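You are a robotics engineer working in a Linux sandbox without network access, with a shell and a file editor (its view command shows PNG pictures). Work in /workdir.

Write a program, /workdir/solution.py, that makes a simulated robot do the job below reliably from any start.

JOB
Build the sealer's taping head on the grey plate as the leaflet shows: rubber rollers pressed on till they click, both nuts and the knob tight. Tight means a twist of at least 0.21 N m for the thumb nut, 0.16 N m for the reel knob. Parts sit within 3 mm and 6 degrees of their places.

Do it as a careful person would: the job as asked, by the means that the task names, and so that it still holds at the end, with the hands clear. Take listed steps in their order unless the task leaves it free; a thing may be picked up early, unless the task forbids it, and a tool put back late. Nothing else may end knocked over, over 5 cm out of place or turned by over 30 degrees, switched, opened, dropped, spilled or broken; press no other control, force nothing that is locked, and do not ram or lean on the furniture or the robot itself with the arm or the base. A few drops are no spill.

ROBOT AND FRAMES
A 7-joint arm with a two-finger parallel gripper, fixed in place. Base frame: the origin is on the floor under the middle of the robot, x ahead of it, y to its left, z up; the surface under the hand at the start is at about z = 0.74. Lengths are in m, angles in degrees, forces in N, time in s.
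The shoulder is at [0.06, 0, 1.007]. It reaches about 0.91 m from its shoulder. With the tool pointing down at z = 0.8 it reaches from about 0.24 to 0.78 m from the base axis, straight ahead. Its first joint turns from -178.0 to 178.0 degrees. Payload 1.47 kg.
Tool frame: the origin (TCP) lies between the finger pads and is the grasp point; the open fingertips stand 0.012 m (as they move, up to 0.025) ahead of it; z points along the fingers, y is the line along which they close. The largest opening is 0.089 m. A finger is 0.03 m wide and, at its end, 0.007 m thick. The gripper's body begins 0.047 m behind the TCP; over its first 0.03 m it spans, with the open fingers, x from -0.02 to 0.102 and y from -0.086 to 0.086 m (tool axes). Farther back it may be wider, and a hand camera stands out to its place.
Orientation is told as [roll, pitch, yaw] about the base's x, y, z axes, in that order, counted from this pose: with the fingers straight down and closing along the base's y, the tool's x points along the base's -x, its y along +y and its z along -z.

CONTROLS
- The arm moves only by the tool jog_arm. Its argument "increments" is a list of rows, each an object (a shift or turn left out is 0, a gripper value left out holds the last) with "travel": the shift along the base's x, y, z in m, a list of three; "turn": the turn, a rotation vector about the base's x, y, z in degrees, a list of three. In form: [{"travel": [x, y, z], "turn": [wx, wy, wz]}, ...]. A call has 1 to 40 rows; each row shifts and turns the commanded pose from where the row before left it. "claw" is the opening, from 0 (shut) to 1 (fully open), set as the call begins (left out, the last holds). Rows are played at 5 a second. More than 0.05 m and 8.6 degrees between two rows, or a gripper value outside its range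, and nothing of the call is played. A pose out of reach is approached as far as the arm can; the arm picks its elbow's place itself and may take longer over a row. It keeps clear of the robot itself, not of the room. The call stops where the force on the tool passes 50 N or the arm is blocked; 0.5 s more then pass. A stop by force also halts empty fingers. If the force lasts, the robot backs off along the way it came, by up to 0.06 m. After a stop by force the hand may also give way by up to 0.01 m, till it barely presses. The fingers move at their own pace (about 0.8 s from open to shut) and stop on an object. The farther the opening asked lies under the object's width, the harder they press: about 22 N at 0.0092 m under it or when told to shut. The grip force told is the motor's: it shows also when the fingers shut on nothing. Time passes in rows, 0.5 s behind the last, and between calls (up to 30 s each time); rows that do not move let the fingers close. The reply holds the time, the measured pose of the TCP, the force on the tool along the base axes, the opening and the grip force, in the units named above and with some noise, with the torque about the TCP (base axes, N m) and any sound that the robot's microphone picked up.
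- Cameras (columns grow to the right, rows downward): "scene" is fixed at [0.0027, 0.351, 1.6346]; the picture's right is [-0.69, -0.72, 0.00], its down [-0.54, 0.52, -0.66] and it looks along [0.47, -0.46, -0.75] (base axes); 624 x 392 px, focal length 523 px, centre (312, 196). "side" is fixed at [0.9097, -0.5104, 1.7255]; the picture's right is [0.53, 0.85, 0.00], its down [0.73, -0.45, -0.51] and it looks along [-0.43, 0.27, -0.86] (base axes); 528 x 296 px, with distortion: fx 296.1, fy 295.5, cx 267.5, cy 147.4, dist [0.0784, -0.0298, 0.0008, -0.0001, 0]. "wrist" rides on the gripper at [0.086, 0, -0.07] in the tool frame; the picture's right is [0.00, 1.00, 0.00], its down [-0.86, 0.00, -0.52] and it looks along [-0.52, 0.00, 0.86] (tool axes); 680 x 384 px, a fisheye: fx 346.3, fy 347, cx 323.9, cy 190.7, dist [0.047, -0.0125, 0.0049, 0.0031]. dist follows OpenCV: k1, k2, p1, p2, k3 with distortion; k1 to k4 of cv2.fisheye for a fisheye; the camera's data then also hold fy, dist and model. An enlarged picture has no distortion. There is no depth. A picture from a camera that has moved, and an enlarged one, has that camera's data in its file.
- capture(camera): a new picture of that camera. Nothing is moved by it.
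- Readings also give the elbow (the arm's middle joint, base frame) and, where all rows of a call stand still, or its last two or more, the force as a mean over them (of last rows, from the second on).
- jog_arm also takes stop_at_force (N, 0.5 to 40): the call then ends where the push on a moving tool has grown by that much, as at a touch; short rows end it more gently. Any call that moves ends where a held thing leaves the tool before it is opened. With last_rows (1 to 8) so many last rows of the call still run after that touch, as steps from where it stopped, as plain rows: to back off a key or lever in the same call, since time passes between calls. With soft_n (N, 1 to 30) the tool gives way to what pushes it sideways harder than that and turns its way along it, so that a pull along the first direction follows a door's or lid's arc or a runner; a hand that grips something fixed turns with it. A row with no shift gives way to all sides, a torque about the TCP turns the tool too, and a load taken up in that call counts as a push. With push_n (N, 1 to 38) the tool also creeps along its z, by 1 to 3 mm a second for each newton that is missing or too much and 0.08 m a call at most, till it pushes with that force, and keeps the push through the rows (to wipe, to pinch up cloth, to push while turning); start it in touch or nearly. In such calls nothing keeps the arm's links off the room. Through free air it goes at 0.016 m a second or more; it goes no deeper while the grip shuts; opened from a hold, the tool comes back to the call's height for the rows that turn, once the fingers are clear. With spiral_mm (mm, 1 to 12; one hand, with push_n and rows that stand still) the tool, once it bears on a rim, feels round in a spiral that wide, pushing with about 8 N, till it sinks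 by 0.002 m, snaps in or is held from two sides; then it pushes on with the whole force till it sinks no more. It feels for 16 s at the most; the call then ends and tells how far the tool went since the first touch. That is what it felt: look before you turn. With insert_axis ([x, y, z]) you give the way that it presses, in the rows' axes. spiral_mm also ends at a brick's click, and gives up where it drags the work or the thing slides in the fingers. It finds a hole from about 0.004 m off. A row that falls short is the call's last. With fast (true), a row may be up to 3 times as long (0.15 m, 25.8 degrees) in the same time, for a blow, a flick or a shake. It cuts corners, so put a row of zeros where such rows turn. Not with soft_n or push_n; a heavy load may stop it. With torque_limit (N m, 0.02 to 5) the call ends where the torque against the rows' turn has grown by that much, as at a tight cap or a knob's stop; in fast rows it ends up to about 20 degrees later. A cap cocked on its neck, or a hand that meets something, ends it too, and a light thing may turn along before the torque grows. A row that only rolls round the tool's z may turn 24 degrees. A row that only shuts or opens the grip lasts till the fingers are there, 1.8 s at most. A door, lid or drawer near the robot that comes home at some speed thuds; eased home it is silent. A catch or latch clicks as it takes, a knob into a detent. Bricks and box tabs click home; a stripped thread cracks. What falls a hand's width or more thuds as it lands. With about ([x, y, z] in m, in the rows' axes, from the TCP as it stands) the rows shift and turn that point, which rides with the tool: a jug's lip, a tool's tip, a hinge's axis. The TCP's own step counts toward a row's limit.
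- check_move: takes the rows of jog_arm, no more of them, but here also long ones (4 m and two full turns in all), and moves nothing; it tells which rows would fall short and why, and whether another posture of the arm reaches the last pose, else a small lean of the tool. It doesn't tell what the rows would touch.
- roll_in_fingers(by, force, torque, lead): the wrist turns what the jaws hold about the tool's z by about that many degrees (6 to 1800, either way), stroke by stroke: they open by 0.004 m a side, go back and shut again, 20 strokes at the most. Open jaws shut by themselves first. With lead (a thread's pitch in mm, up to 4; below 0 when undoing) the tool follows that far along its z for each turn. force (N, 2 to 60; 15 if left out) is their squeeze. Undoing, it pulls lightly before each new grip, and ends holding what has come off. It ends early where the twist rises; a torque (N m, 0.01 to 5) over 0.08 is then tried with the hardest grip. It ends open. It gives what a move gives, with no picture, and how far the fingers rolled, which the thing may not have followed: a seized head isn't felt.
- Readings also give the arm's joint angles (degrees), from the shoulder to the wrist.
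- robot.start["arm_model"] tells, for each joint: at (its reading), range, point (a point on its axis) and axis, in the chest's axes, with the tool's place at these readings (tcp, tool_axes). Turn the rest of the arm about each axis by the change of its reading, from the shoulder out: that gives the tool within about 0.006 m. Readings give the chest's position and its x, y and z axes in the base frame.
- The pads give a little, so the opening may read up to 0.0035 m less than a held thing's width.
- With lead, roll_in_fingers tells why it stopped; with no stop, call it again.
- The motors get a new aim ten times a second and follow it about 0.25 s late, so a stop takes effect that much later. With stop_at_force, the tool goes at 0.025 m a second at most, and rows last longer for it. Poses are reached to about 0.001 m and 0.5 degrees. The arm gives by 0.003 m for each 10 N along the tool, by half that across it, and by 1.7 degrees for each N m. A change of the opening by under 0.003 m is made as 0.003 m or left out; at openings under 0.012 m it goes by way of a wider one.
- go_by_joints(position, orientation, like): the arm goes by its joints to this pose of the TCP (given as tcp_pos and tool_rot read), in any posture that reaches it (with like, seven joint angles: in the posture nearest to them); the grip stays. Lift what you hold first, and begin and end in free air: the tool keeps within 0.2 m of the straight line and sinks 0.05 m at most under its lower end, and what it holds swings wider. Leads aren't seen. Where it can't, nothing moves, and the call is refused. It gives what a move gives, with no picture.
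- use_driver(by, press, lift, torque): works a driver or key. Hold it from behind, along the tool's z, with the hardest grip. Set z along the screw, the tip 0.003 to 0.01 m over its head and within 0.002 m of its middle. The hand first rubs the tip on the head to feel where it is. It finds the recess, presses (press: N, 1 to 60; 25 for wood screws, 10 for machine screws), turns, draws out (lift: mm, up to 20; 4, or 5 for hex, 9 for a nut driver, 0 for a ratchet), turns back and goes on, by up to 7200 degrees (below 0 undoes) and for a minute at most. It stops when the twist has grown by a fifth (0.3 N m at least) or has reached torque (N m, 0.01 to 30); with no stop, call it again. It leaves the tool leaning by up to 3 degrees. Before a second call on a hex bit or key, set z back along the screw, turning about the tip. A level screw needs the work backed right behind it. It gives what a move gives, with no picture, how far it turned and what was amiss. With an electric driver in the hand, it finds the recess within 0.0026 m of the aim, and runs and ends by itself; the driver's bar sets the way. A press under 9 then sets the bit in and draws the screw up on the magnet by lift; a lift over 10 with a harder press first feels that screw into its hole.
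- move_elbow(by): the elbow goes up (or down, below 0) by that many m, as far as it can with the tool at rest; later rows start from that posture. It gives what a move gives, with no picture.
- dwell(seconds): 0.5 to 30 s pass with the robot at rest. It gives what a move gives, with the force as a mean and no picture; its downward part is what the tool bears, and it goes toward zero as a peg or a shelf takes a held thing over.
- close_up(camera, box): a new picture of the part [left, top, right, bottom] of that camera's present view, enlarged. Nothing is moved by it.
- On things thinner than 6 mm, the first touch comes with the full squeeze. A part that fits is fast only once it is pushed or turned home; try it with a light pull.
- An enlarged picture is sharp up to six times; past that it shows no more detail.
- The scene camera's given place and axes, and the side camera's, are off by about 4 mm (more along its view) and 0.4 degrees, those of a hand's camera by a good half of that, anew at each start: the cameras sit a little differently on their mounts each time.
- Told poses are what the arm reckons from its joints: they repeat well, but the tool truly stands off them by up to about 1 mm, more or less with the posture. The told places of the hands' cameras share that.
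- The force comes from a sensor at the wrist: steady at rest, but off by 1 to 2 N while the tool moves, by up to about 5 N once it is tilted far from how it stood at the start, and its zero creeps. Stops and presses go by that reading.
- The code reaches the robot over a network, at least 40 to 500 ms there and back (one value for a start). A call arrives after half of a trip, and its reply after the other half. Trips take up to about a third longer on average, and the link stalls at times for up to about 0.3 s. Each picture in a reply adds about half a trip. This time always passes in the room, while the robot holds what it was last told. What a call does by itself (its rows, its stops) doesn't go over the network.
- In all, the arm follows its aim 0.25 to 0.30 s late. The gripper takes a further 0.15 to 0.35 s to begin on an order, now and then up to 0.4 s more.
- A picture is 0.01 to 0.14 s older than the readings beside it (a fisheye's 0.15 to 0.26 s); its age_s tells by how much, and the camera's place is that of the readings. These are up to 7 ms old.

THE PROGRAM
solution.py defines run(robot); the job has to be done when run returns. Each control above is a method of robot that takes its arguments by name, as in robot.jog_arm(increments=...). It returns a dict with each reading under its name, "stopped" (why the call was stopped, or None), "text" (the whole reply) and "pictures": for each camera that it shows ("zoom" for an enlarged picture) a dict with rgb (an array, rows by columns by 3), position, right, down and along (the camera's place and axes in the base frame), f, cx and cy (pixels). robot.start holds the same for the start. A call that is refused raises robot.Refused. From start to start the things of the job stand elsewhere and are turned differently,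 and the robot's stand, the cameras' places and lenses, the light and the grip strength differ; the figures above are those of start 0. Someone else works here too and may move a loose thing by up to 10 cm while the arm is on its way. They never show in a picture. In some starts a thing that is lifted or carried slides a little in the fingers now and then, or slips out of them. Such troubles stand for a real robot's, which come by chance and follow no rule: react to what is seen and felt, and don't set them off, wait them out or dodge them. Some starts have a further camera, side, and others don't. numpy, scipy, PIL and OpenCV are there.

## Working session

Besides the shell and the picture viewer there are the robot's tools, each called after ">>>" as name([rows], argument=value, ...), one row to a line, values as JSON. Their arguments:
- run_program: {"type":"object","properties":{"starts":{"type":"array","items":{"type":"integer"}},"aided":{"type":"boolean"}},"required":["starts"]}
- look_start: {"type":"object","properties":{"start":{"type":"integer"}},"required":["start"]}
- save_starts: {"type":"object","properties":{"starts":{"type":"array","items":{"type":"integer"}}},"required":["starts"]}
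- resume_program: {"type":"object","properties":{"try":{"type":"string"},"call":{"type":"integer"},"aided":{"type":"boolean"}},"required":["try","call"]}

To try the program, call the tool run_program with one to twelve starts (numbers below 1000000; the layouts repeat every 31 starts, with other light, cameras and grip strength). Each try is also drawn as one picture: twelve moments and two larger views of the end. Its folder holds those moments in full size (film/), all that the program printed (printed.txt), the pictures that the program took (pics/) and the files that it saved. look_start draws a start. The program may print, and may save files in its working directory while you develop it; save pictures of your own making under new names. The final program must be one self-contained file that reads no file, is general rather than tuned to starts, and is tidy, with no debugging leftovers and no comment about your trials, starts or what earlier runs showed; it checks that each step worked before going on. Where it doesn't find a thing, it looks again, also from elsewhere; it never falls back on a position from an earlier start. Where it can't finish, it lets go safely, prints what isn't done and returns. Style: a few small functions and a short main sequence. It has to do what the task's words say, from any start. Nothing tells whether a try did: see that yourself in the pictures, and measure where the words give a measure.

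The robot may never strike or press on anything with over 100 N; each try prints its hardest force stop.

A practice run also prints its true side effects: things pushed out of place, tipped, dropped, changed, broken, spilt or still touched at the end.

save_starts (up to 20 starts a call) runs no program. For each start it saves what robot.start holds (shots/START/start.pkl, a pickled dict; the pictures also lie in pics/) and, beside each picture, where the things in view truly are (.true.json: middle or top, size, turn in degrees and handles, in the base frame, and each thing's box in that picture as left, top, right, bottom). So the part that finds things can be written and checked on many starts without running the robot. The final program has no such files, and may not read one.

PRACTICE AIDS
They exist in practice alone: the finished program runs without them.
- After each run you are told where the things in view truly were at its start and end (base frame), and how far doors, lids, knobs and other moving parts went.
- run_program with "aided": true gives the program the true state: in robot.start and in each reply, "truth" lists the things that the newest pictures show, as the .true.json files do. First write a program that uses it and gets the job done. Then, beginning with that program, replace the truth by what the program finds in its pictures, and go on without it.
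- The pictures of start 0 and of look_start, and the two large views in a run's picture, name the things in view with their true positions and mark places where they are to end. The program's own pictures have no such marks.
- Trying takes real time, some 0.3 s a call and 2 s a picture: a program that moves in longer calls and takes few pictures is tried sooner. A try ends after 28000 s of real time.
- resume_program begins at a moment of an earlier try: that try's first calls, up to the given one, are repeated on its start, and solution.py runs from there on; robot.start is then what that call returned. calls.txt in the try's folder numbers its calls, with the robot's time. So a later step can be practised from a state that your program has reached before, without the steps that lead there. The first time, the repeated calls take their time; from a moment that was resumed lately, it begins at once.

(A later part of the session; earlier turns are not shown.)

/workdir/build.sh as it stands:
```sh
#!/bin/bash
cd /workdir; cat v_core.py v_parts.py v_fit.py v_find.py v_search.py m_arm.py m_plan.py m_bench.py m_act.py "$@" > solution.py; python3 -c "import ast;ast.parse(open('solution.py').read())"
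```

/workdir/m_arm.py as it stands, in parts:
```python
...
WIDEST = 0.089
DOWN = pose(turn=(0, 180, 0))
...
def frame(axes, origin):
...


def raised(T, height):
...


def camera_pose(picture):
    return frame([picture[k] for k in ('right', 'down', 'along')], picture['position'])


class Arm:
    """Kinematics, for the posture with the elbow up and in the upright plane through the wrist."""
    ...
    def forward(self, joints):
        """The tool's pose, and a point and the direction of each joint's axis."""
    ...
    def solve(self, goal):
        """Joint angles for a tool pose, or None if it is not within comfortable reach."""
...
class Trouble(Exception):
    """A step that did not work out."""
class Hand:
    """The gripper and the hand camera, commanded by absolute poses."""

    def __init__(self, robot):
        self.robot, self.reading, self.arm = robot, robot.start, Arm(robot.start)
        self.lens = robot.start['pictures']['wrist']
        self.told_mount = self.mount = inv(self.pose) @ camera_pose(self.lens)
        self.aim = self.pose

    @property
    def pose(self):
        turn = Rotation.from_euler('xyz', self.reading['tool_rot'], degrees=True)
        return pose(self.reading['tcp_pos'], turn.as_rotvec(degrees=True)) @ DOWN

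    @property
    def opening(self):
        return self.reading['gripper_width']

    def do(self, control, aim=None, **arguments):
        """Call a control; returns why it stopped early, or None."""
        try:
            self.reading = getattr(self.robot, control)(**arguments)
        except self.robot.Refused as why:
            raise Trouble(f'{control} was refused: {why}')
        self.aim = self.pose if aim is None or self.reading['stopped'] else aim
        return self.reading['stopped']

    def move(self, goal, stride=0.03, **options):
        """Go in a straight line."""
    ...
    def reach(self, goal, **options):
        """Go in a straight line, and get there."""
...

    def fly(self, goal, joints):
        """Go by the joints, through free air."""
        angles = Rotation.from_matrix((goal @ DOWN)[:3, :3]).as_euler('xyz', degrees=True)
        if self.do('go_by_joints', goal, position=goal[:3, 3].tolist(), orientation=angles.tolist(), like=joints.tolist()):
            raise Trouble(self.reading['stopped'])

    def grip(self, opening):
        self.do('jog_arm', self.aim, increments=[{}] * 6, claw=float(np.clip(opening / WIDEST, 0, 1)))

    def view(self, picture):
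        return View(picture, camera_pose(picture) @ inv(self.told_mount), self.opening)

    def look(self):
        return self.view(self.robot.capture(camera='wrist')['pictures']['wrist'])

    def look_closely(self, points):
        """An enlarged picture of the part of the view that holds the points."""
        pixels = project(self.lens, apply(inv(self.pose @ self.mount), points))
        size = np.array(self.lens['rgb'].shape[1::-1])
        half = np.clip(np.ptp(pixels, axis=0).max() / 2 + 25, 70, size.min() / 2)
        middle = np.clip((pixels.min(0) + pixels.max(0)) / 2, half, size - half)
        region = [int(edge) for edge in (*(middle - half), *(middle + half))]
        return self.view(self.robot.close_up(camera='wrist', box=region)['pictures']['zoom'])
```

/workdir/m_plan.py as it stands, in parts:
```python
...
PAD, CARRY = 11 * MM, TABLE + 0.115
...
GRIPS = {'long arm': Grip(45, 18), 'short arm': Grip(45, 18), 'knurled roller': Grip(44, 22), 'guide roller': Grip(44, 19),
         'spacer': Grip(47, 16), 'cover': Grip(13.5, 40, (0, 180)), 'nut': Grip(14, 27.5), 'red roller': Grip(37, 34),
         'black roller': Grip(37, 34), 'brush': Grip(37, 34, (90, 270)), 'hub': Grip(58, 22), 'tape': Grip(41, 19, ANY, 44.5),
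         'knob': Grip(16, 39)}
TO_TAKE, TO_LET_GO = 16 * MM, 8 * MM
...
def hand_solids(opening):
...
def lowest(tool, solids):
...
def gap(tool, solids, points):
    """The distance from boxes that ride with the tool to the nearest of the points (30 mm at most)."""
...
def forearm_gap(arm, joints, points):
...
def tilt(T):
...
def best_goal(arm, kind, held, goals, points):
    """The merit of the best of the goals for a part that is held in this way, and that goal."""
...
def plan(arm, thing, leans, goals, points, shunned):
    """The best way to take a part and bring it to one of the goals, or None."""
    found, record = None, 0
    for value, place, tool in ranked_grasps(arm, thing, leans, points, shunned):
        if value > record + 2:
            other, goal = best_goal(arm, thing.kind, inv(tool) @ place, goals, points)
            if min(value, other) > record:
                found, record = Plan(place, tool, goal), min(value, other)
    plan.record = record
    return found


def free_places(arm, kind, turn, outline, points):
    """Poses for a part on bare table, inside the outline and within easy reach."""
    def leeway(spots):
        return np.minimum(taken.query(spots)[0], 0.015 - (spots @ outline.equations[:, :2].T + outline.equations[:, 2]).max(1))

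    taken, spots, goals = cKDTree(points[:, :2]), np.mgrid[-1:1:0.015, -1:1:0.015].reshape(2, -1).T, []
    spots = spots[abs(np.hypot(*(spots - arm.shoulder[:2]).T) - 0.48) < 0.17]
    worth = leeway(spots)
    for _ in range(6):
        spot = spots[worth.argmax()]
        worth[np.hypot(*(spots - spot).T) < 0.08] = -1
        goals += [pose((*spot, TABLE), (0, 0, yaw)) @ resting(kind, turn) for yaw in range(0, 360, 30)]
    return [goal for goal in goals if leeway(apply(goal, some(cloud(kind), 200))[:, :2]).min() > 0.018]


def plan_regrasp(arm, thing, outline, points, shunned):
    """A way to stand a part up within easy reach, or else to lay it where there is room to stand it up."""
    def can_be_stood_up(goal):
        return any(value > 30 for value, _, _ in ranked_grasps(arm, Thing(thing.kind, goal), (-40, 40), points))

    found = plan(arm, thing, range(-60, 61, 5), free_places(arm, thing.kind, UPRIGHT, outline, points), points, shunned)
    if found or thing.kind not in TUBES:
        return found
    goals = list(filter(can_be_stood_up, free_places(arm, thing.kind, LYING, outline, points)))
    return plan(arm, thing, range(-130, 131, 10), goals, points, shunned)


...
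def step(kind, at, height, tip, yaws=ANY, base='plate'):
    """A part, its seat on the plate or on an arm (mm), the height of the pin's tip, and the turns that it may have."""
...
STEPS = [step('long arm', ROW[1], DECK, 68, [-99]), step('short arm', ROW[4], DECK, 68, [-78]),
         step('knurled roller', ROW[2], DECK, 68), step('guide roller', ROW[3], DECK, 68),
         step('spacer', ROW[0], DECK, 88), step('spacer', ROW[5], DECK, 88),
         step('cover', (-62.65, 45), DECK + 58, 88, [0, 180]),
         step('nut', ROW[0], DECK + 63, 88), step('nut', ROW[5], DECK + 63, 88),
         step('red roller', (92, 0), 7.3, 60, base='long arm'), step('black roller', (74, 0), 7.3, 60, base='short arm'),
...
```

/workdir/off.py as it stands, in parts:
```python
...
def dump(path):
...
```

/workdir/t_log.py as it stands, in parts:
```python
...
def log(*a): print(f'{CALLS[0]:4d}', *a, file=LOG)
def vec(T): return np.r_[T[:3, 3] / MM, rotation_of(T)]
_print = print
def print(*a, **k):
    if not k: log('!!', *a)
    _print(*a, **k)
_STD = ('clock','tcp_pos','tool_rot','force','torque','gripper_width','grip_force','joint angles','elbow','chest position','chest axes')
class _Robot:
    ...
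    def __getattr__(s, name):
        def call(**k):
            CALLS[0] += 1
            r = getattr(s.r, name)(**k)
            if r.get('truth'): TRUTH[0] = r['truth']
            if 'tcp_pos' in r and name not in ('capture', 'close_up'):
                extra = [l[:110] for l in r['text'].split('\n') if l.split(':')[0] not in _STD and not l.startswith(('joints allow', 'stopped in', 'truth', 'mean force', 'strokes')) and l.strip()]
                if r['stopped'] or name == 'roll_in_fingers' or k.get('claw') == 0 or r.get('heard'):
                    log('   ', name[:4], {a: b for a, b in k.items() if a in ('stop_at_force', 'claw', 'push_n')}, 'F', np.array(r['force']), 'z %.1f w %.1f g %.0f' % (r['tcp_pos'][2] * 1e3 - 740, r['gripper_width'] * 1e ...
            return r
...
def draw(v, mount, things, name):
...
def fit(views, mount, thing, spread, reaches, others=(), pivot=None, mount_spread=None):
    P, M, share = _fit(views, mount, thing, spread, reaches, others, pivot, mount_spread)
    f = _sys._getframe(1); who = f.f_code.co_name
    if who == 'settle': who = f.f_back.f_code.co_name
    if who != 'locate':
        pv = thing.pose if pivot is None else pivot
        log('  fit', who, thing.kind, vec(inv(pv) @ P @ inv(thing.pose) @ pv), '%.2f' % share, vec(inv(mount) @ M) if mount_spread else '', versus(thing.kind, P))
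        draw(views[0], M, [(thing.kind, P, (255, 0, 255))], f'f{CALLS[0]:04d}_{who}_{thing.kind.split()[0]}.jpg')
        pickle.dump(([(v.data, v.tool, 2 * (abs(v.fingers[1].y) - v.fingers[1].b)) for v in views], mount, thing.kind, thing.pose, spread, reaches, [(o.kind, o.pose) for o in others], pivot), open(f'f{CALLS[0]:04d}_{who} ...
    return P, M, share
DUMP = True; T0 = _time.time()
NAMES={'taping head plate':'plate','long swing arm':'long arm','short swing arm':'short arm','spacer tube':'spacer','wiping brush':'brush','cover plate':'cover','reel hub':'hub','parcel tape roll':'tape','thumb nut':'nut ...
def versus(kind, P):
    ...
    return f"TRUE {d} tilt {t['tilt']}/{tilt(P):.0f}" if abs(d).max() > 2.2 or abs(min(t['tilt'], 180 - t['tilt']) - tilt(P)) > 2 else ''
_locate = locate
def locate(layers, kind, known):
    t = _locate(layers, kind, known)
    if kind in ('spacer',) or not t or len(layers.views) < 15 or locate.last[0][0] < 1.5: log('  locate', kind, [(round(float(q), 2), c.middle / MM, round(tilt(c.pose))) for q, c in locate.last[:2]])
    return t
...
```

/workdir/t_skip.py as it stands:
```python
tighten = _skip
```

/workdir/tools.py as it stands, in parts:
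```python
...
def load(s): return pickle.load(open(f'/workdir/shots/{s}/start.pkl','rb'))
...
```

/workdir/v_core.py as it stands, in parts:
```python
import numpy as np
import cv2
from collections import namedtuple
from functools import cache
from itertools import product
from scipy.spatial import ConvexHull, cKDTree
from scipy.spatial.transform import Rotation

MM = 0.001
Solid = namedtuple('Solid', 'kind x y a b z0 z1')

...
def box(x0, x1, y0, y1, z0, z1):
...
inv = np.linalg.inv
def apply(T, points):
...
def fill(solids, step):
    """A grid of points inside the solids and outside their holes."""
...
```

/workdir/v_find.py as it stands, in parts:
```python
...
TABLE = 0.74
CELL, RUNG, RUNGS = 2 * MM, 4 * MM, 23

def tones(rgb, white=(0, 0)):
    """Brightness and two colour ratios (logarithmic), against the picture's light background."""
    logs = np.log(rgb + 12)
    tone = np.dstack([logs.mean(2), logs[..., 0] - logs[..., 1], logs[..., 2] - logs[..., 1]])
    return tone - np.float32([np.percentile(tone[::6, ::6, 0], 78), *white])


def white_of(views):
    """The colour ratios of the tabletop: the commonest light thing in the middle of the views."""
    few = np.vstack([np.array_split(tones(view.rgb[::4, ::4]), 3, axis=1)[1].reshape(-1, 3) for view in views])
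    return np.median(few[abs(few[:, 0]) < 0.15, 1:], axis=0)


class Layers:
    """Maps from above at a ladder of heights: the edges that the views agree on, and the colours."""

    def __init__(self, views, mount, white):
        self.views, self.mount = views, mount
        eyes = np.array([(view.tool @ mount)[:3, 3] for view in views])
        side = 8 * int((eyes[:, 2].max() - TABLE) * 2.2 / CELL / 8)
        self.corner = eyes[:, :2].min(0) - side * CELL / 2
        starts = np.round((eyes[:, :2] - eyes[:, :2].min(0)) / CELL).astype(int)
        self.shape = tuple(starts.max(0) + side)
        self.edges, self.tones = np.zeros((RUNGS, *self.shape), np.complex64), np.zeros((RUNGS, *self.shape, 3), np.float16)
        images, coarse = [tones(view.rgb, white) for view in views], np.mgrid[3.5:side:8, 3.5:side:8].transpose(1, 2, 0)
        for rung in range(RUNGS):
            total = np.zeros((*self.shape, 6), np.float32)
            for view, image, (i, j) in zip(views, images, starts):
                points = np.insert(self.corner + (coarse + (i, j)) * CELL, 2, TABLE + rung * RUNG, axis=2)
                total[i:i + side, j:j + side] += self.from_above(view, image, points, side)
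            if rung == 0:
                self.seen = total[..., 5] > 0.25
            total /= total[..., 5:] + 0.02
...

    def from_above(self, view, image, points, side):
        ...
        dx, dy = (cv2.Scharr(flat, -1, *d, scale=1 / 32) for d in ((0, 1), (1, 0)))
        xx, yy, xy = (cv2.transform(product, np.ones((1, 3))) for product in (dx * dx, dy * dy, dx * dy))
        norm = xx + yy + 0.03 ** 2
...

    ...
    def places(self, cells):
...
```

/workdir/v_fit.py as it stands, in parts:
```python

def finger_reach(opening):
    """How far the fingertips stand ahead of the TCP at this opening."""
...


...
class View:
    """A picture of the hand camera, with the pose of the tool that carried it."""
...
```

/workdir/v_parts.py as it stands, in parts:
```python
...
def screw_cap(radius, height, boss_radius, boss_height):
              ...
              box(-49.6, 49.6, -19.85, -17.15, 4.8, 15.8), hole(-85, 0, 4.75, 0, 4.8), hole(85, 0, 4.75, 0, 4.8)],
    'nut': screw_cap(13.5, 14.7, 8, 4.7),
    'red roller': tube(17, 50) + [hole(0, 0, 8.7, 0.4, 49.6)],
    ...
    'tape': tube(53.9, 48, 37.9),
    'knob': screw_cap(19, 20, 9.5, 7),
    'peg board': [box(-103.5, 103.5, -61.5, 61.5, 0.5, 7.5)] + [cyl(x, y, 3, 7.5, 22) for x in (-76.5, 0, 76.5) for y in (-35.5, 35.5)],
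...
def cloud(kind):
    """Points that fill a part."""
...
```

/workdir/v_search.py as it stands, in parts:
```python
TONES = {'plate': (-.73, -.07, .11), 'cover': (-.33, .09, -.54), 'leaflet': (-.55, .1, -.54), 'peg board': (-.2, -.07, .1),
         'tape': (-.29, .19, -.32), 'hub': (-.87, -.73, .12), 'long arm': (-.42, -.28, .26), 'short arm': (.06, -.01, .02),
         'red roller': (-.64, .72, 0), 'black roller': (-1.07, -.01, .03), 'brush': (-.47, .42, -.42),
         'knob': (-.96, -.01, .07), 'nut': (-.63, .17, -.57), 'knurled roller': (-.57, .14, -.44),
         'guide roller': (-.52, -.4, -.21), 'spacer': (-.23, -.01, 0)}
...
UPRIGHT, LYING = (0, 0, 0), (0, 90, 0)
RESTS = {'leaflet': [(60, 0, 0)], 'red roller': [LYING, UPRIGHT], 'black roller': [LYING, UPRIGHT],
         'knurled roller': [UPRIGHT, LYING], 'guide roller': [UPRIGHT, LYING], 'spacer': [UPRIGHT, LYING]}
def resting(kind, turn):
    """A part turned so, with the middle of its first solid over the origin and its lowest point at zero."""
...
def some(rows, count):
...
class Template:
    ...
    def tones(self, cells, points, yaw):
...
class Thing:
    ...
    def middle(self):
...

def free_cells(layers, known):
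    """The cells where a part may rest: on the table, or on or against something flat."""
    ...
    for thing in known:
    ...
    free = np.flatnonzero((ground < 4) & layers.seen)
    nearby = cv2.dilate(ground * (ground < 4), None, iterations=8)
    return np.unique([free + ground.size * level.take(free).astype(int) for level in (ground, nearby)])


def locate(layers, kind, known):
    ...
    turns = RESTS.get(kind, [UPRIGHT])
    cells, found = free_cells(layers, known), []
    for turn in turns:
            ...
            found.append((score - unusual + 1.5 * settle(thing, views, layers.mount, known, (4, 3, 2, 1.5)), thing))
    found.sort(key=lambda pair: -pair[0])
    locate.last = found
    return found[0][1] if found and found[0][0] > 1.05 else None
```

```bash
cd /workdir; cat > tmp/h4.py <<'E'
import sys; sys.path.insert(0,'/workdir')
from off import *
for kind,opts in (('nut',[(R,H,8,4.7) for R in (13.5,13.7,13.9) for H in (14.7,)]+[(13.7,14.7,8,b) for b in (4,5.3)]),('knob',[(R,19.7,9.5,7) for R in (19,19.3,19.6,19.9)]+[(19.5,19.7,9.5,b) for b in (6,8)])):
    D=[dump(f) for f in glob.glob(f'runs/01[78]*/f*_[cl]o*{kind}.pkl')]
    for o in opts:
        SHAPES[kind]=screw_cap(*o); r=[]
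        for V,M,t,sp,re,ot,pv in D:
            a=fit(V,M,t,(3,3,.02,.1,.1,.1),(4,3,2,1.2,.8)); b=fit(V,M,Thing(kind,a[0]),(3,3,4,.1,.1,.1),(3,2,1.5,1,.8))
            S=SHAPES[kind]; h=S[-1]; SHAPES['x']=[Solid('hole',0,0,h.a,h.a,h.z1-1e-5,h.z1)]
            c=fit(V,M,Thing('x',a[0]),(3,3,.02,.01,.01,.01),(1.5,1,.7))
            r.append((a[2],b[2],(b[0]-a[0])[2,3]/MM,(inv(V[0].tool)@(c[0]-a[0]))[0,3]/MM))
        print(kind,o,len(r),np.median(r,0),np.std(r,0)[2:])
E
python3 tmp/h4.py
```

```text
nut (13.5, 14.7, 8, 4.7) 26 [ 0.56  0.6   1.42 -0.02] [1.71 0.17]
nut (13.7, 14.7, 8, 4.7) 26 [ 0.59  0.61  0.34 -0.03] [2.09 0.11]
nut (13.9, 14.7, 8, 4.7) 26 [ 0.58  0.56 -0.45  0.01] [2.49 0.17]
nut (13.7, 14.7, 8, 4) 26 [0.57 0.59 0.08 0.  ] [1.91 0.14]
nut (13.7, 14.7, 8, 5.3) 26 [ 0.59  0.61  0.29 -0.01] [2.09 0.11]
knob (19, 19.7, 9.5, 7) 6 [0.31 0.48 3.35 0.  ] [1.8  0.14]
knob (19.3, 19.7, 9.5, 7) 6 [ 0.37  0.48  2.67 -0.01] [1.3  0.13]
knob (19.6, 19.7, 9.5, 7) 6 [ 0.42  0.49  1.61 -0.03] [0.78 0.02]
knob (19.9, 19.7, 9.5, 7) 6 [ 0.49  0.49  0.47 -0.08] [0.29 0.04]
knob (19.5, 19.7, 9.5, 6) 6 [ 0.43  0.46  1.94 -0.03] [0.84 0.03]
knob (19.5, 19.7, 9.5, 8) 6 [0.42 0.45 2.08 0.  ] [1.08 0.02]
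```

```bash
cd /workdir; mkdir -p old1; cp v_*.py m_*.py old1/; python3 - <<'E'
import re
def sub(f,a,b,n=1):
    s=open(f).read(); assert s.count(a)>=1,(f,a); open(f,'w').write(s.replace(a,b) if n==0 else s.replace(a,b,n))
sub('v_core.py','import numpy as np\nimport cv2\nfrom collections import namedtuple\nfrom functools import cache\nfrom itertools import product\nfrom scipy.spatial import ConvexHull, cKDTree\n',
'''"""Builds the carton sealer's taping head.

The hand camera surveys the table, and shape models are fitted to the edges in its pictures. Each part is then
taken, measured in the fingers, brought over its pin and let down by touch, in the order of the leaflet.
"""
import re
from collections import namedtuple
from functools import cache
from itertools import cycle, product

import cv2
import numpy as np
from scipy.spatial import cKDTree
''')
sub('v_core.py','MM = 0.001\n','\n# ---------------------------------------------------------------- shapes and poses\n\nMM = 0.001\n')
sub('v_parts.py','screw_cap(13.5, 14.7','screw_cap(13.75, 14.7'); sub('v_parts.py','screw_cap(19, 20,','screw_cap(19.95, 19.7,')
sub('v_fit.py','def finger_reach','# ---------------------------------------------------------------- fitting shapes to pictures\n\ndef finger_reach')
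# layers
s=open('v_find.py').read()
s=s[:s.index('def white_of')]+s[s.index('class Layers'):]
s=s.replace('def tones(rgb, white=(0, 0)):','def tones(rgb, white):').replace('def __init__(self, views, mount, white):','def __init__(self, views, mount, white=(0, 0), rungs=RUNGS):')
s=s.replace('np.zeros((RUNGS, *self.shape), np.complex64), np.zeros((RUNGS, *self.shape, 3), np.float16)','np.zeros((rungs, *self.shape), np.complex64), np.zeros((rungs, *self.shape, 3), np.float16)').replace('for rung in range(RUNGS)','for rung in range(rungs)')
s=s.replace('(cv2.transform(product, np.ones((1, 3))) for product in (dx * dx, dy * dy, dx * dy))','(cv2.transform(term, np.ones((1, 3))) for term in (dx * dx, dy * dy, dx * dy))')
s+='''

class Table:
    """The tabletop, found by its long straight edges: its pose, its colour, and the wall at its right end."""

    SIZE = np.array([0.7, 1.2])

    def __init__(self, layers):
        cells = np.flatnonzero(layers.seen)
        spots, edges, found = layers.places(cells), layers.edges.take(cells), []
        for yaw in np.arange(-70, 70, 0.5):
            (front, x), (ends, y) = (self.sides(spots, edges, np.radians(yaw + 90 * k), self.SIZE[k], *span)
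                                     for k, span in enumerate(((0.4, 0.9), (-0.5, 0.3))))
            found.append((front + ends, yaw, x, y))
        _, yaw, x, y = max(found)
        self.pose = pose(turn=(0, 0, yaw)) @ pose((x, y, TABLE))
        self.white = np.median(layers.tones.reshape(-1, 3)[cells[self.margin(spots) > 0], 1:].astype(float), axis=0)
        self.wall = apply(self.pose, fill([box(-500, 400, -625, -615, 0, 500)], 0.02))

    @staticmethod
    def sides(spots, edges, angle, apart, low, high):
        """The strength of the best two lines across this direction and so far apart, and their middle."""
        along, middles = spots[:, :2] @ [np.cos(angle), np.sin(angle)], np.arange(low, high, 2 * CELL)
        lines, bounds = np.histogram(along, np.arange(-1.5, 1.5, 2 * CELL), weights=-(edges * np.exp(-2j * angle)).real)
        strength = sum(np.interp(middles + side * apart / 2, bounds[1:] - CELL, lines) for side in (-1, 1))
        return strength.max(), middles[strength.argmax()]

    def margin(self, points):
        """How far inside the edges the points lie."""
        return (self.SIZE / 2 - abs(apply(inv(self.pose), points)[..., :2])).min(-1)
'''
open('v_find.py','w').write(s)
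sub('v_search.py','def free_cells(layers, known):','def free_cells(layers, table, known):')
sub('v_search.py',"    nearby = cv2.dilate","    free = free[table.margin(layers.places(free)) > 0.012]\n    nearby = cv2.dilate")
sub('v_search.py','def locate(layers, kind, known):','def locate(layers, table, kind, known):')
sub('v_search.py','free_cells(layers, known), []','free_cells(layers, table, known), []')
sub('v_search.py','''    found.sort(key=lambda pair: -pair[0])
    locate.last = found
    return found[0][1] if found and found[0][0] > 1.05 else None''','''    score, thing = max(found, key=lambda pair: pair[0], default=(0, None))
    return thing if score > 1.05 else None''')
# arm
sub('m_arm.py','''        self.told_mount = self.mount = inv(self.pose) @ camera_pose(self.lens)
        self.aim = self.pose
''','''        self.told_mount = self.mount = inv(self.pose) @ frame([self.lens[k] for k in ('right', 'down', 'along')], self.lens['position'])
        self.aim, self.sounds = self.pose, ''
''')
sub('m_arm.py','''def camera_pose(picture):
    return frame([picture[k] for k in ('right', 'down', 'along')], picture['position'])


''','')
sub('m_arm.py','''    def do(self''','''    @property
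    def joints(self):
        return np.array(self.reading['joint angles'])

    def do(self''')
sub('m_arm.py','''        return self.reading['stopped']
''','''        self.sounds += str(self.reading.get('heard') or '')
        return self.reading['stopped']
''')
s=open('m_arm.py').read()
s=s[:s.index('    def fly')]+'''    def fly(self, goal, joints):
        """Go by the joints, through free air; if the robot finds no way, jog along the same one."""
        angles = Rotation.from_matrix((goal @ DOWN)[:3, :3]).as_euler('xyz', degrees=True)
        try:
            stopped = self.do('go_by_joints', goal, position=goal[:3, 3].tolist(), orientation=angles.tolist(), like=joints.tolist())
        except Trouble:
            ways = [self.arm.forward(between)[0] for between in np.linspace(self.joints, joints, 5)[1:-1]]
            stopped = next(filter(None, map(self.move, ways + [goal])), None)
        if stopped:
            raise Trouble(stopped)

    def grip(self, opening):
        self.do('jog_arm', self.aim, increments=[{}] * 6, claw=float(np.clip(opening / WIDEST, 0, 1)))

    def look(self):
        return View(self.robot.capture(camera='wrist')['pictures']['wrist'], self.pose, self.opening)

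'''+s[s.index('    def look_closely'):].replace("self.view(self.robot.close_up(camera='wrist', box=region)['pictures']['zoom'])","View(self.robot.close_up(camera='wrist', box=region)['pictures']['zoom'], self.pose, self.opening)")
open('m_arm.py','w').write(s)
# plan
sub('m_plan.py','    plan.record = record\n','')
s=open('m_plan.py').read()
s=s[:s.index('def free_places')]+'''def free_places(arm, kind, turn, table, points):
    """Poses for a part on bare table, well inside its edges and within easy reach."""
    def leeway(spots):
        return np.minimum(taken.query(spots[:, :2])[0], table.margin(spots) - 0.04)

    taken, spots, goals = cKDTree(points[:, :2]), np.insert(np.mgrid[-1:1:0.015, -1:1:0.015].reshape(2, -1).T, 2, TABLE, 1), []
    spots = spots[abs(np.hypot(*(spots - arm.shoulder)[:, :2].T) - 0.48) < 0.17]
    worth = leeway(spots)
    for _ in range(6):
        spot = spots[worth.argmax()]
        worth[np.linalg.norm(spots - spot, axis=1) < 0.08] = -1
        goals += [pose(spot, (0, 0, yaw)) @ resting(kind, turn) for yaw in range(0, 360, 30)]
    return [goal for goal in goals if leeway(apply(goal, some(cloud(kind), 200))).min() > 0.018]


'''+s[s.index('def plan_regrasp'):].replace('outline','table')
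open('m_plan.py','w').write(s)
E
cat > m_bench.py <<'E'


# ---------------------------------------------------------------- the bench as it has been seen

BEARINGS = np.arange(-72, 97, 12)
STOCK = [kind for kind in TONES for _ in range(2 if kind in ('nut', 'spacer') else 1)]


class Bench:
    """The things on the table, the one in the fingers, and the ways between them."""

    def __init__(self, robot):
        self.hand = Hand(robot)
        self.arm, self.things, self.lost, self.ghosts = self.hand.arm, [], [], []
        self.load = self.held = self.table = None
        self.other_rounds = cycle((0.45, 0.6, 0.53))

    def others(self, thing):
        return [other for other in self.things if other is not thing]

    def obstacles(self, thing):
        return np.vstack([other.points for other in self.others(thing)] + [self.table.wall if self.table else self.arm.shoulder])

    def get(self, kind):
        return next(thing for thing in self.things if thing.kind == kind)

    def over(self, bearing, radius, height):
        """The tool upright at this place, with its camera on the far side."""
        return pose((*self.arm.shoulder[:2], height), (0, 0, bearing)) @ pose((radius, 0, 0), (0, 0, 180)) @ DOWN

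    def carried(self, tool):
        """Points of the fingertips and of what they hold."""
        points = apply(self.held, some(cloud(self.load.kind), 300)) if self.load else np.zeros((0, 3))
        return apply(tool, np.vstack([points, (0, 0, 0.025)]))

    def aloft(self, tool):
        bottom = min(lowest(tool, hand_solids(self.hand.opening)), self.carried(tool)[:, 2].min())
        return raised(tool, max(CARRY - bottom, 0))

    def is_clear(self, route, points):
        """Whether the hand and its load pass everything on a route through these postures."""
        solids, tree = hand_solids(self.hand.opening), cKDTree(points)
        for start, end in zip(route, route[1:]):
            for joints in np.linspace(start, end, 20)[1:-1]:
                tool = self.arm.forward(joints)[0]
                room = min(gap(tool, solids, points), tree.query(self.carried(tool))[0].min(), forearm_gap(self.arm, joints, points))
                if room < 0.015 or self.aloft(tool)[2, 3] > tool[2, 3] + 0.02:
                    return False
        return True

    def rise(self):
        if self.aloft(self.hand.aim)[2, 3] > self.hand.aim[2, 3] + 3 * MM:
            self.hand.reach(self.aloft(self.hand.aim))

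    def travel(self, goal):
        """Go up, over everything, and down to the goal."""
        self.rise()
        top, points = self.aloft(goal), self.obstacles(self.load)
        leave, enter = (self.over(self.arm.bearing(T[:3, 3]), 0.45, TABLE + 0.25) for T in (self.hand.pose, goal))
        for stops in ([top], [leave, top], [enter, top], [leave, enter, top]):
            postures = [self.arm.solve(stop) for stop in stops]
            if any(joints is None for joints in postures):
                raise Trouble('the place is out of reach')
            if self.is_clear([self.hand.joints, *postures], points[points[:, 2] > TABLE + 0.05]):
                break
        for stop, joints in zip(stops, postures):
            self.hand.fly(stop, joints)
        self.hand.reach(goal)

    def scan(self, bearings, radius=0.53):
        """Views from high up at these bearings, as far as the table goes and there is room."""
        views, points = [], self.obstacles(self.load)
        for bearing in sorted(bearings, reverse=bool(self.arm.bearing(self.hand.pose[:3, 3]) > np.mean(bearings))):
            tool = self.over(bearing, radius, TABLE + 0.32) @ pose(turn=(20, 0, 0)) @ pose(turn=(0, 0, -90))
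            if not self.table or self.table.margin(tool[:3, 3]) > -0.17 and gap(tool, hand_solids(WIDEST), points) > 0.025:
                self.travel(tool)
                views.append(self.hand.look())
        return views

    def around(self, point):
        """The bearings from which a thing is in view that lies up to a hand's length from this point."""
        width = np.degrees(0.15 / np.hypot(*(point - self.arm.shoulder)[:2])) + 12
        return BEARINGS[abs(BEARINGS - np.clip(self.arm.bearing(point), BEARINGS[0], BEARINGS[-1])) < width]

    def layers(self, views):
        return Layers(views, self.hand.mount, self.table.white)

    def missing(self):
        kinds = list(STOCK)
        for thing in self.things:
            kinds.remove(thing.kind)
        return kinds

    def find_missing(self, views):
        layers = self.layers(views)
        for kind in self.missing():
            thing = locate(layers, self.table, kind, self.things + self.ghosts)
            self.things += [thing] if thing else []

    def calibrate(self, plate):
        """Look at the plate with the hand turned four ways, to learn how the camera sits on it."""
        spot, views = apply(plate.pose, (-0.06, 0.02, 0)), []
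        radius = min(np.hypot(*(spot - self.arm.shoulder)[:2]), 0.58)
        for twist, height in ((-135, 0.23), (-45, 0.135), (45, 0.23), (135, 0.135)):
            self.travel(self.over(self.arm.bearing(spot), radius, TABLE + height) @ pose(turn=(0, 0, twist)))
            views.append(self.hand.look())
        plate.pose, mount, share = fit(views, self.hand.told_mount, plate, (5, 5, 0.3, 0.05, 0.05, 2),
                                       (8, 5, 3, 2, 1.5, 1, 1, 0.7), mount_spread=(3, 3, 4, 0.3, 0.3, 0.3))
        if share < 0.25:
            raise Trouble('the plate is not where it was seen')
        self.hand.mount = mount

    def survey(self):
        """Find the table, then the plate, and then everything else."""
        self.things, views = [], self.scan(BEARINGS[BEARINGS > -15])
        self.table = Table(Layers(views, self.hand.mount, rungs=1))
        views += self.scan(BEARINGS[BEARINGS <= -15])
        plate = locate(self.layers(views), self.table, 'plate', [])
        if not plate:
            raise Trouble('the plate is not to be seen')
        self.things = [plate]
        self.calibrate(plate)
        self.find_missing(views)

    def follow(self, base, place):
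        """Move a base to a newly measured pose, and with the plate everything that is fitted on it."""
        change = place @ inv(base.pose)
        for thing in self.things:
            if thing is base or thing.fitted and base.kind == 'plate':
                thing.pose = change @ thing.pose

    def find_plate_again(self):
        plate = self.get('plate')
        found = locate(self.layers(self.scan(self.around(plate.middle))), self.table, 'plate', [])
        if found:
            self.follow(plate, found.pose @ pose(turn=(0, 0, 180 * (found.pose[:3, 0] @ plate.pose[:3, 0] < 0))))

    def lose(self, thing):
        """A part is not where it was: look for it nearby, and doubt a place that has failed before."""
        self.things.remove(thing)
        if any(other.kind == thing.kind and np.linalg.norm(other.middle - thing.middle) < 0.01 for other in self.lost):
            self.ghosts.append(thing)
        self.lost.append(thing)
        self.find_missing(self.scan(self.around(thing.middle)))

    def spare(self, kind):
        """A loose part of this kind; if none is known, the whole table is searched from other places."""
        for _ in range(2):
            loose = [thing for thing in self.things if thing.kind == kind and not thing.fitted]
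            if loose:
                return min(loose, key=lambda thing: np.linalg.norm(thing.middle - self.hand.pose[:3, 3]))
            self.find_missing(self.scan(BEARINGS - 6, next(self.other_rounds)))
        self.ghosts = []
        raise Trouble(f'no {kind} is to be seen')
E
cat > m_act.py <<'E'


# ---------------------------------------------------------------- handling the parts

TORQUES = {'nut': 0.32, 'knob': 0.25}
PITCH = 1.25
ENOUGH = 0.33  # the share of a part's edges that a picture must bear out


def outline_points(thing):
    return apply(thing.pose, some(cloud(thing.kind), 300))


def confirm(bench, thing, reaches):
    """Look closely at a resting part and correct its pose; returns the correction."""
    before, view = thing.pose, bench.hand.look_closely(outline_points(thing))
    if settle(thing, [view], bench.hand.mount, bench.others(thing), reaches) < ENOUGH:
        thing.pose = before
        bench.lose(thing)
        raise Trouble(f'the {thing.kind} is not where it was')
    return thing.pose @ inv(before)


def take(bench, thing, way):
    """Take hold of a part, looking at it on the way down and again before the fingers close."""
    hand, grip, place, tool = bench.hand, GRIPS[thing.kind], way.place, way.tool
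    thing.shunned.append(tool)
    hand.grip(grip.width * MM + TO_TAKE)
    bench.travel(raised(tool, 0.08))
    for reaches in ((6, 4, 2.5, 1.5), (3, 2, 1.5)):
        change = confirm(bench, thing, reaches)
        place, tool = change @ place, change @ tool
        hand.reach(raised(tool, hand.aim[2, 3] - tool[2, 3]), stop_at_force=6)
        hand.reach(tool, stop_at_force=6)
    hand.grip(0)
    if abs(hand.opening - grip.width * MM + MM) > 4 * MM:
        raise Trouble(f'the fingers did not close on the {thing.kind}')
    bench.load, bench.held = thing, inv(hand.pose) @ place
    bench.held[1, 3] -= apply(bench.held, (0, 0, grip.height * MM))[1] + grip.offset * MM
    thing.shunned.pop()


def look_at_load(bench, target):
    """Measure how the part sits in the fingers, where it may have slid; returns the view, which also shows the target."""
    hand, thing = bench.hand, bench.load
    thing.pose, pads = hand.pose @ bench.held, hand.pose @ pose((0, 0, finger_reach(hand.opening) - PAD))
    view = hand.look_closely(np.vstack([outline_points(thing), target]))
    place, _, share = fit([view], hand.mount, thing, (1, 0.5, 0.15, 0.3, 0.4, 0.4), (3, 2, 1.2, 0.8), pivot=pads)
    share += 0.1
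    for down, turn in ((0, 0), (6, 0), (3, 9), (3, -9), (12, 0), (6, 20), (6, -20)):
        guess = Thing(thing.kind, pads @ pose((0, 0, down * MM), (0, turn, 0)) @ inv(pads) @ thing.pose)
        slid, _, borne = fit([view], hand.mount, guess, (3, 0.5, 4, 0.5, 6, 1), (7, 4, 2.5, 1.5, 1, 0.8), pivot=pads)
        if borne > share:
            place, share = slid, borne
    thing.pose, bench.held = place, inv(hand.pose) @ place
    return view


def let_go(bench):
    if bench.load:
        bench.load.pose = bench.hand.pose @ bench.held
    opening = GRIPS[bench.load.kind].width * MM if bench.load else bench.hand.opening
    bench.load = None
    bench.hand.grip(opening + TO_LET_GO)


def set_down(bench, goal):
    """Stand or lay the held part on the table."""
    hand, thing = bench.hand, bench.load
    bench.travel(raised(goal @ inv(bench.held), 0.04))
    look_at_load(bench, goal[:3, 3])
    tool = goal @ inv(bench.held)
    hand.reach(raised(tool, 0.02), stop_at_force=6)
    hand.move(raised(tool, -0.005), stride=0.003, stop_at_force=4)
    if hand.pose[2, 3] > tool[2, 3] + 8 * MM:
        raise Trouble('something is in the way on the table')
    let_go(bench)
    thing.pose = goal
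    bench.rise()


def nudges(kind):
    """Small changes of place to try when a part meets its pin's tip."""
    size = 1.0 if kind in TORQUES else 1.5
    return [pose(), pose()] + [pose(turn=(0, 0, turn)) @ pose((size * ring * MM, 0, 0)) @ pose(turn=(0, 0, -turn))
                               for ring, every in ((1, 60), (1.9, 45)) for turn in range(0, 360, every)]


def take_aim(bench, step, seat):
    """From just over the pin, measure the part and its base; returns whether the base was seen there."""
    hand, base = bench.hand, bench.get(step.base)
    hover = raised(base.pose @ seat @ inv(bench.held), step.tip + 0.018)
    if np.hypot(*(hover - hand.aim)[:2, 3]) < 0.02:
        hand.reach(hover)
    else:
        bench.travel(hover)
    view = look_at_load(bench, raised(base.pose @ seat, step.tip - 0.015)[:3, 3])
    spread = (1, 1, 0.03, 0.01, 0.01, 0.1 if step.base == 'plate' else 1)
    place, _, share = fit([view], hand.mount, base, spread, (3, 2, 1, 0.7), bench.others(base))
    if share > ENOUGH:
        bench.follow(base, place)
    return share > ENOUGH


def holds_fast(hand):
    """Try the held part with a light pull."""
    return bool(hand.move(raised(hand.aim, 5 * MM), stride=MM, stop_at_force=4))


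def thread_takes(hand):
    """Give a nut its first part of a turn; returns whether it then holds."""
    turn = min(150, hand.arm.high[6] - hand.joints[6])
    hand.move(hand.aim @ pose((0, 0, PITCH * MM * turn / 360), (0, 0, turn)), torque_limit=0.1)
    return holds_fast(hand)


def put_on(bench, step, goal):
    """Bring the held part down over its pin till it sits, or till its thread has taken; returns its seat."""
    hand, base = bench.hand, bench.get(step.base)
    seat, threaded = inv(base.pose) @ goal, step.kind in TORQUES
    short = step.tip - 3 * MM if threaded else 2.5 * MM if step.base == 'plate' else 0.02
    for count, nudge in enumerate(nudges(step.kind)):
        if not take_aim(bench, step, seat) and count == 0:
            bench.find_plate_again()
            continue
        tool, hand.sounds = base.pose @ seat @ nudge @ inv(bench.held), ''
        if threaded and (tilt(tool) > 3 or abs(bench.held[0, 3]) > 3 * MM):
            raise Trouble(f'the {step.kind} sits askew in the fingers')
        hand.reach(raised(tool, step.tip + 3 * MM))
        hand.move(raised(tool, -4 * MM), stride=0.005, stop_at_force=8 if threaded else 10)
        if hand.pose[2, 3] - tool[2, 3] < short and (not threaded or thread_takes(hand)):
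            return base.pose @ seat
        hand.reach(raised(hand.aim, tool[2, 3] + step.tip + 0.018 - hand.aim[2, 3]))
    raise Trouble(f'the {step.kind} does not go on')


def tighten(hand, kind):
    """Roll a nut down its thread; returns whether it came tight."""
    for _ in range(8):
        stopped = hand.do('roll_in_fingers', by=1800, force=20, torque=TORQUES[kind], lead=PITCH)
        if stopped:
            felt = re.search(r'(\d+\.\d+) N m', stopped)
            return float(felt[1]) > 0.8 * TORQUES[kind] if felt else 'torque asked for' in stopped
    return False


def press_home(hand, goal):
    """Press a rubber roller down with the fingertips, astride its pin; returns whether it clicked."""
    spin, opening = np.degrees(np.arctan2(-hand.aim[0, 1], hand.aim[1, 1])), 0.014
    tool = pose(goal[:3, 3] + (0, 0, 0.05 + finger_reach(opening)), (0, 0, spin)) @ DOWN
    for _ in range(2):
        if 'snap' not in hand.sounds:
            hand.reach(raised(hand.aim, tool[2, 3] + 0.025 - hand.aim[2, 3]))
            hand.grip(opening)
            hand.reach(raised(tool, 0.025))
            hand.move(raised(tool, -0.018), stride=0.002, stop_at_force=36)
    return 'snap' in hand.sounds


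def height_over_seat(bench, thing, goal):
    """Look at a part that was let go; returns how far it stands proud, or None if it is not on its pin."""
    bench.hand.reach(raised(bench.hand.aim, 0.05))
    thing.pose = goal
    view = bench.hand.look_closely(outline_points(thing))
    fits = [fit([view], bench.hand.mount, Thing(thing.kind, raised(goal, height)), (0.5, 0.5, 3, 0.3, 0.3, 1), (4, 3, 2, 1.5),
                bench.others(thing)) for height in (0, 8 * MM)]
    place, _, share = max(fits, key=lambda result: result[2])
    return place[2, 3] - goal[2, 3] if share > ENOUGH else None


def fix_in_place(bench, step, thing, goal):
    """Put the held part on, fasten it and check it; returns whether it is fitted."""
    hand, again = bench.hand, np.linalg.norm(thing.pose[:3, 3] - goal[:3, 3]) < 0.016
    if not (again and holds_fast(hand)):
        goal = put_on(bench, step, goal)
    firm = step.kind in TORQUES and tighten(hand, step.kind)
    let_go(bench)
    firm = firm or step.base != 'plate' and press_home(hand, goal)
    height = height_over_seat(bench, thing, goal)
    if height is None and not firm:
        bench.lose(thing)
        raise Trouble(f'the {step.kind} is not on its pin')
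    thing.fitted = (firm or step.kind not in TORQUES) and (again or (height or 0) < 3.5 * MM)
    if not thing.fitted:
        thing.pose = raised(goal, height)
    return thing.fitted


def fit_part(bench, step):
    """One try at a step: the part goes on, or else it is moved to where it can be taken upright."""
    thing, base = bench.spare(step.kind), bench.get(step.base)
    points = bench.obstacles(thing)
    seats = [base.pose @ step.seat @ pose(turn=(0, 0, yaw)) for yaw in step.yaws]
    way = plan(bench.arm, thing, [0], seats, points, thing.shunned)
    if way:
        take(bench, thing, way)
        return fix_in_place(bench, step, thing, way.goal)
    way = plan_regrasp(bench.arm, thing, bench.table, points, thing.shunned)
    if not way:
        bench.lose(thing)
        raise Trouble(f'there is no room to take the {thing.kind}')
    take(bench, thing, way)
    set_down(bench, way.goal)
    return False


def recover(bench):
    """After a trouble: put down what is still held, or look for what has fallen."""
    hand, thing = bench.hand, bench.load
    if thing and hand.reading['grip_force'] > 3 and hand.opening > GRIPS[thing.kind].width * MM / 2:
        points = bench.obstacles(thing)
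        for turn in sorted(RESTS.get(thing.kind, [UPRIGHT]), key=any):
            value, goal = best_goal(bench.arm, thing.kind, bench.held, free_places(bench.arm, thing.kind, turn, bench.table, points), points)
            if value > 0:
                return set_down(bench, goal)
        lower(bench)
    let_go(bench)
    bench.rise()
    if thing:
        bench.lose(thing)


def lower(bench):
    """Bring the held part straight down till it touches."""
    drop = bench.carried(bench.hand.aim)[:, 2].min() - TABLE
    bench.hand.move(raised(bench.hand.aim, -drop), stop_at_force=4)


def keep_trying(bench, action, tries):
    """Whether an action came off, with the bench put in order after each trouble."""
    troubled = False
    for _ in range(tries):
        try:
            if troubled:
                recover(bench)
            troubled = False
            if action() in (None, True):
                return True
        except (Trouble, ValueError) as why:
            print('trouble:', why)
            troubled = True
    return False


def run(robot):
    bench, left = Bench(robot), list(STEPS)
    if keep_trying(bench, bench.survey, 3):
        while left and keep_trying(bench, lambda: fit_part(bench, left[0]), 14):
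            left.pop(0)
    if not keep_trying(bench, lambda: recover(bench), 3) and bench.load:
        keep_trying(bench, lambda: (lower(bench), let_go(bench), bench.rise())[-1], 1)
    print('not done: ' + ', '.join(step.kind for step in left) if left else 'the taping head is built')
E
python3 - <<'E'
s=open('t_log.py').read()
s=s[:s.index('_locate = locate')]+'''_locate = locate; _settle = settle; _guesses = guesses; CANDS = []
def guesses(*a):
    r = _guesses(*a); CANDS.extend([q, None, None] for q, _ in r); return r
def settle(thing, *a):
    share = _settle(thing, *a)
    for c in CANDS:
        if c[1] is None: c[1:] = share, thing; break
    return share
def locate(layers, table, kind, known):
    del CANDS[:]; t = _locate(layers, table, kind, known); C = sorted(((q + 1.5 * s, c) for q, s, c in CANDS), key=lambda p: -p[0]); del CANDS[:]
    if not t or BENCH[0] or C[0][0] < 1.5 or versus(kind, t.pose): log('  locate', kind, bool(t), [(round(float(q), 2), c.middle / MM, round(tilt(c.pose))) for q, c in C[:2]], versus(kind, t.pose) if t else '')
    return t
_take = take
def take(bench, thing, way):
    log('TAKE', thing.kind, thing.middle / MM, 'tilt %.0f/%.0f' % (tilt(way.tool), tilt(thing.pose)), bench.arm.solve(way.tool).round())
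    _take(bench, thing, way)
_look_at_load = look_at_load
def look_at_load(bench, target):
    before = bench.held; v = _look_at_load(bench, target); d = vec(bench.held @ inv(before))
    log('  load', bench.load.kind, d, '%.2f' % SHARES[-8], '%.2f' % max(SHARES[-7:]), versus(bench.load.kind, bench.load.pose))
    draw(v, bench.hand.mount, [(bench.load.kind, bench.load.pose, (255, 0, 255))], f'f{CALLS[0]:04d}_load_{bench.load.kind.split()[0]}.jpg')
    return v
_hos = height_over_seat
def height_over_seat(bench, thing, goal):
    h = _hos(bench, thing, goal); log('  seat', thing.kind, h if h is None else '%.1f' % (h / MM), '%.2f' % max(SHARES[-2:]), versus(thing.kind, goal)); return h
_fit_part = fit_part
def fit_part(bench, step):
    BENCH[0] = bench; h = bench.hand
    pickle.dump((h.mount, h.told_mount, vars(bench.table), [(t.kind, t.pose, t.fitted) for t in bench.things], [s is step for s in STEPS].index(True)), open(f'state{CALLS[0]:04d}.pkl', 'wb'))
    log('STEP', step.kind, 'clock %.0f wall %.0f cpu %.0f' % (h.reading['clock'], _time.time() - T0, _time.process_time()))
    return _fit_part(bench, step)
_find = Bench.find_missing
def _find_missing(self, views):
    pickle.dump((self.hand.mount, vars(self.table), [(v.data, v.tool, self.hand.opening) for v in views], [(t.kind, t.pose) for t in self.things]), open(f'scan{CALLS[0]:04d}.pkl', 'wb'))
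    if not BENCH[0]: log('  table', vec(self.table.pose), self.table.white * 100, len(views))
    _find(self, views)
Bench.find_missing = _find_missing
_run = run
RESUME = None
def run(robot):
    robot = _Robot(robot)
    try:
        if RESUME:
            mount, told, table, things, k = pickle.loads(RESUME)
            def survey(b):
                b.hand.mount, b.hand.told_mount, b.table = mount, told, Table.__new__(Table); vars(b.table).update(table)
                for kind, P, fitted in things: b.things.append(Thing(kind, P)); b.things[-1].fitted = fitted
            Bench.survey = survey; del STEPS[:k]
        _run(robot)
    except Exception:
        import traceback; log(traceback.format_exc()); _print("CRASH")
    log('END wall %.0f' % (_time.time() - T0))
'''
s=s.replace("    if who != 'locate':\n","    SHARES.append(share)\n    if who == 'settle': who = f.f_back.f_back.f_code.co_name\n    if who == 'look_at_load' and spread[0] == 1 or who in ('confirm', 'calibrate', 'take_aim') or who in ('<listcomp>', 'height_over_seat'):\n")
s=s.replace("        log('  fit', who,","        if who in ('confirm', 'calibrate', 'take_aim'): log('  fit', who,")
s=s.replace("DUMP = True;","SHARES = []; DUMP = True;")
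s=s.replace("    if not k: log('!!', *a)\n    _print(*a, **k)","    if k: return _print(*a, **k)\n    log('!!', *a)\n    if isinstance(a[-1], ValueError):\n        import traceback; log(traceback.format_exc())\n    if a[0] != 'trouble:': _print(*a)")
s=s.replace("            r = getattr(s.r, name)(**k)\n","            try: r = getattr(s.r, name)(**k)\n            except s.Refused as e: CALLS[0] -= 1; log('    REFUSED', name, e); raise\n")
s=s.replace("{a: b for a, b in k.items() if a in ('stop_at_force', 'claw', 'push_n')}","'s%s' % k['stop_at_force'] if 'stop_at_force' in k else 'shut' if k.get('claw') == 0 else ''").replace("(r['stopped'] or '')[:70], [e for e in extra if not e.startswith('stopped')][:3]","re.sub(r'the force on the tool changed.*|; the commanded.*|stopped in ', '', r['stopped'] or '')[:80], r.get('heard') or '', r.get('fingers rolled') or ''")
open('t_log.py','w').write(s)
open('t_skip.py','w').write('''

def tighten(hand, kind): return True
_hos2 = height_over_seat
def height_over_seat(bench, thing, goal):
    h = _hos2(bench, thing, goal); return 0 if thing.kind in TORQUES else h
''')
s=open('off.py').read()
s+='''
def camera_pose(p): return frame([p[k] for k in ('right','down','along')],p['position'])
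def table_of(d):
    t=Table.__new__(Table); vars(t).update(d); return t
def scanned(path):
    M,tb,V,things=pickle.load(open(path,'rb')); return M,table_of(tb),[View(*v) for v in V],[Thing(*t) for t in things]
'''
open('off.py','w').write(s)
E
./build.sh t_log.py t_skip.py; cat > tmp/t2.py <<'E'
import sys; sys.path.insert(0,'/workdir')
from off import *
def white_of(views):
    few = np.vstack([np.array_split(tones(view.rgb[::4, ::4],(0,0)), 3, axis=1)[1].reshape(-1, 3) for view in views])
    return np.median(few[abs(few[:, 0]) < 0.15, 1:], axis=0)
for n in (63,65,68,70,71,73,77,81):
    M,V=survey(n); W=[v for v in V if np.degrees(np.arctan2(v.tool[1,3],v.tool[0,3]-.06))>-15]
    t=Table(Layers(W,M,rungs=1)); print(n,len(W),vec(t.pose)[5],(inv(pose(turn=(0,0,vec(t.pose)[5])))@t.pose)[:2,3],100*t.white,100*white_of(V))
E
time python3 tmp/t2.py
```

```text
63 10 45.00000000000001 [ 0.7  -0.12] [  1.13 -14.54] [  1.21 -14.25]
65 10 0.5 [ 0.6  -0.22] [-1.6  -2.94] [-1.75 -3.26]
68 10 0.5 [ 0.56 -0.22] [ 0.73 -9.03] [ 0.63 -9.08]
70 10 45.5 [ 0.7  -0.12] [ 3.96 -9.7 ] [ 3.92 -9.91]
71 10 45.00000000000001 [ 0.65 -0.22] [  3.33 -12.06] [  2.96 -10.78]
73 10 0.0 [ 0.6  -0.11] [  4.11 -13.2 ] [  3.95 -13.64]
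77 10 45.00000000000001 [ 0.65 -0.27] [ -4.69 -10.71] [ -4.86 -10.76]
81 10 45.00000000000001 [ 0.65 -0.22] [  1.23 -14.9 ] [  0.99 -15.04]
real	0m45.018s
user	1m25.385s
sys	0m0.652s
```

```bash
cd /workdir
cat > sh.sh <<'E'
#!/bin/bash
# compact log
sed -e "s/  */ /g; s/\[ /[/g; s/ \]/]/g; s/-0\. /0 /g; s/\. / /g; s/\.\]/]/g; s/array//g; s/the force on the tool changed.*//; s/; the commanded.*//; s/ *$//" "$1/log.txt"
E
cat > br.sh <<'E'
#!/bin/bash
# troubles only
for d in "$@"; do echo "== $d $(grep -c TAKE $d/log.txt) takes, $(grep -c 's10 \|s8 ' $d/log.txt) stops, $(grep END $d/log.txt | cut -c1-40)"; ./sh.sh $d | awk '/STEP/{k=$3" "$4} /!!|REFUSED|locate|Error|seat.*(None|TRUE)/{print substr($0,1,150) " <" k ">"}'; done
E
chmod +x br.sh
```

```text
(no output)
```

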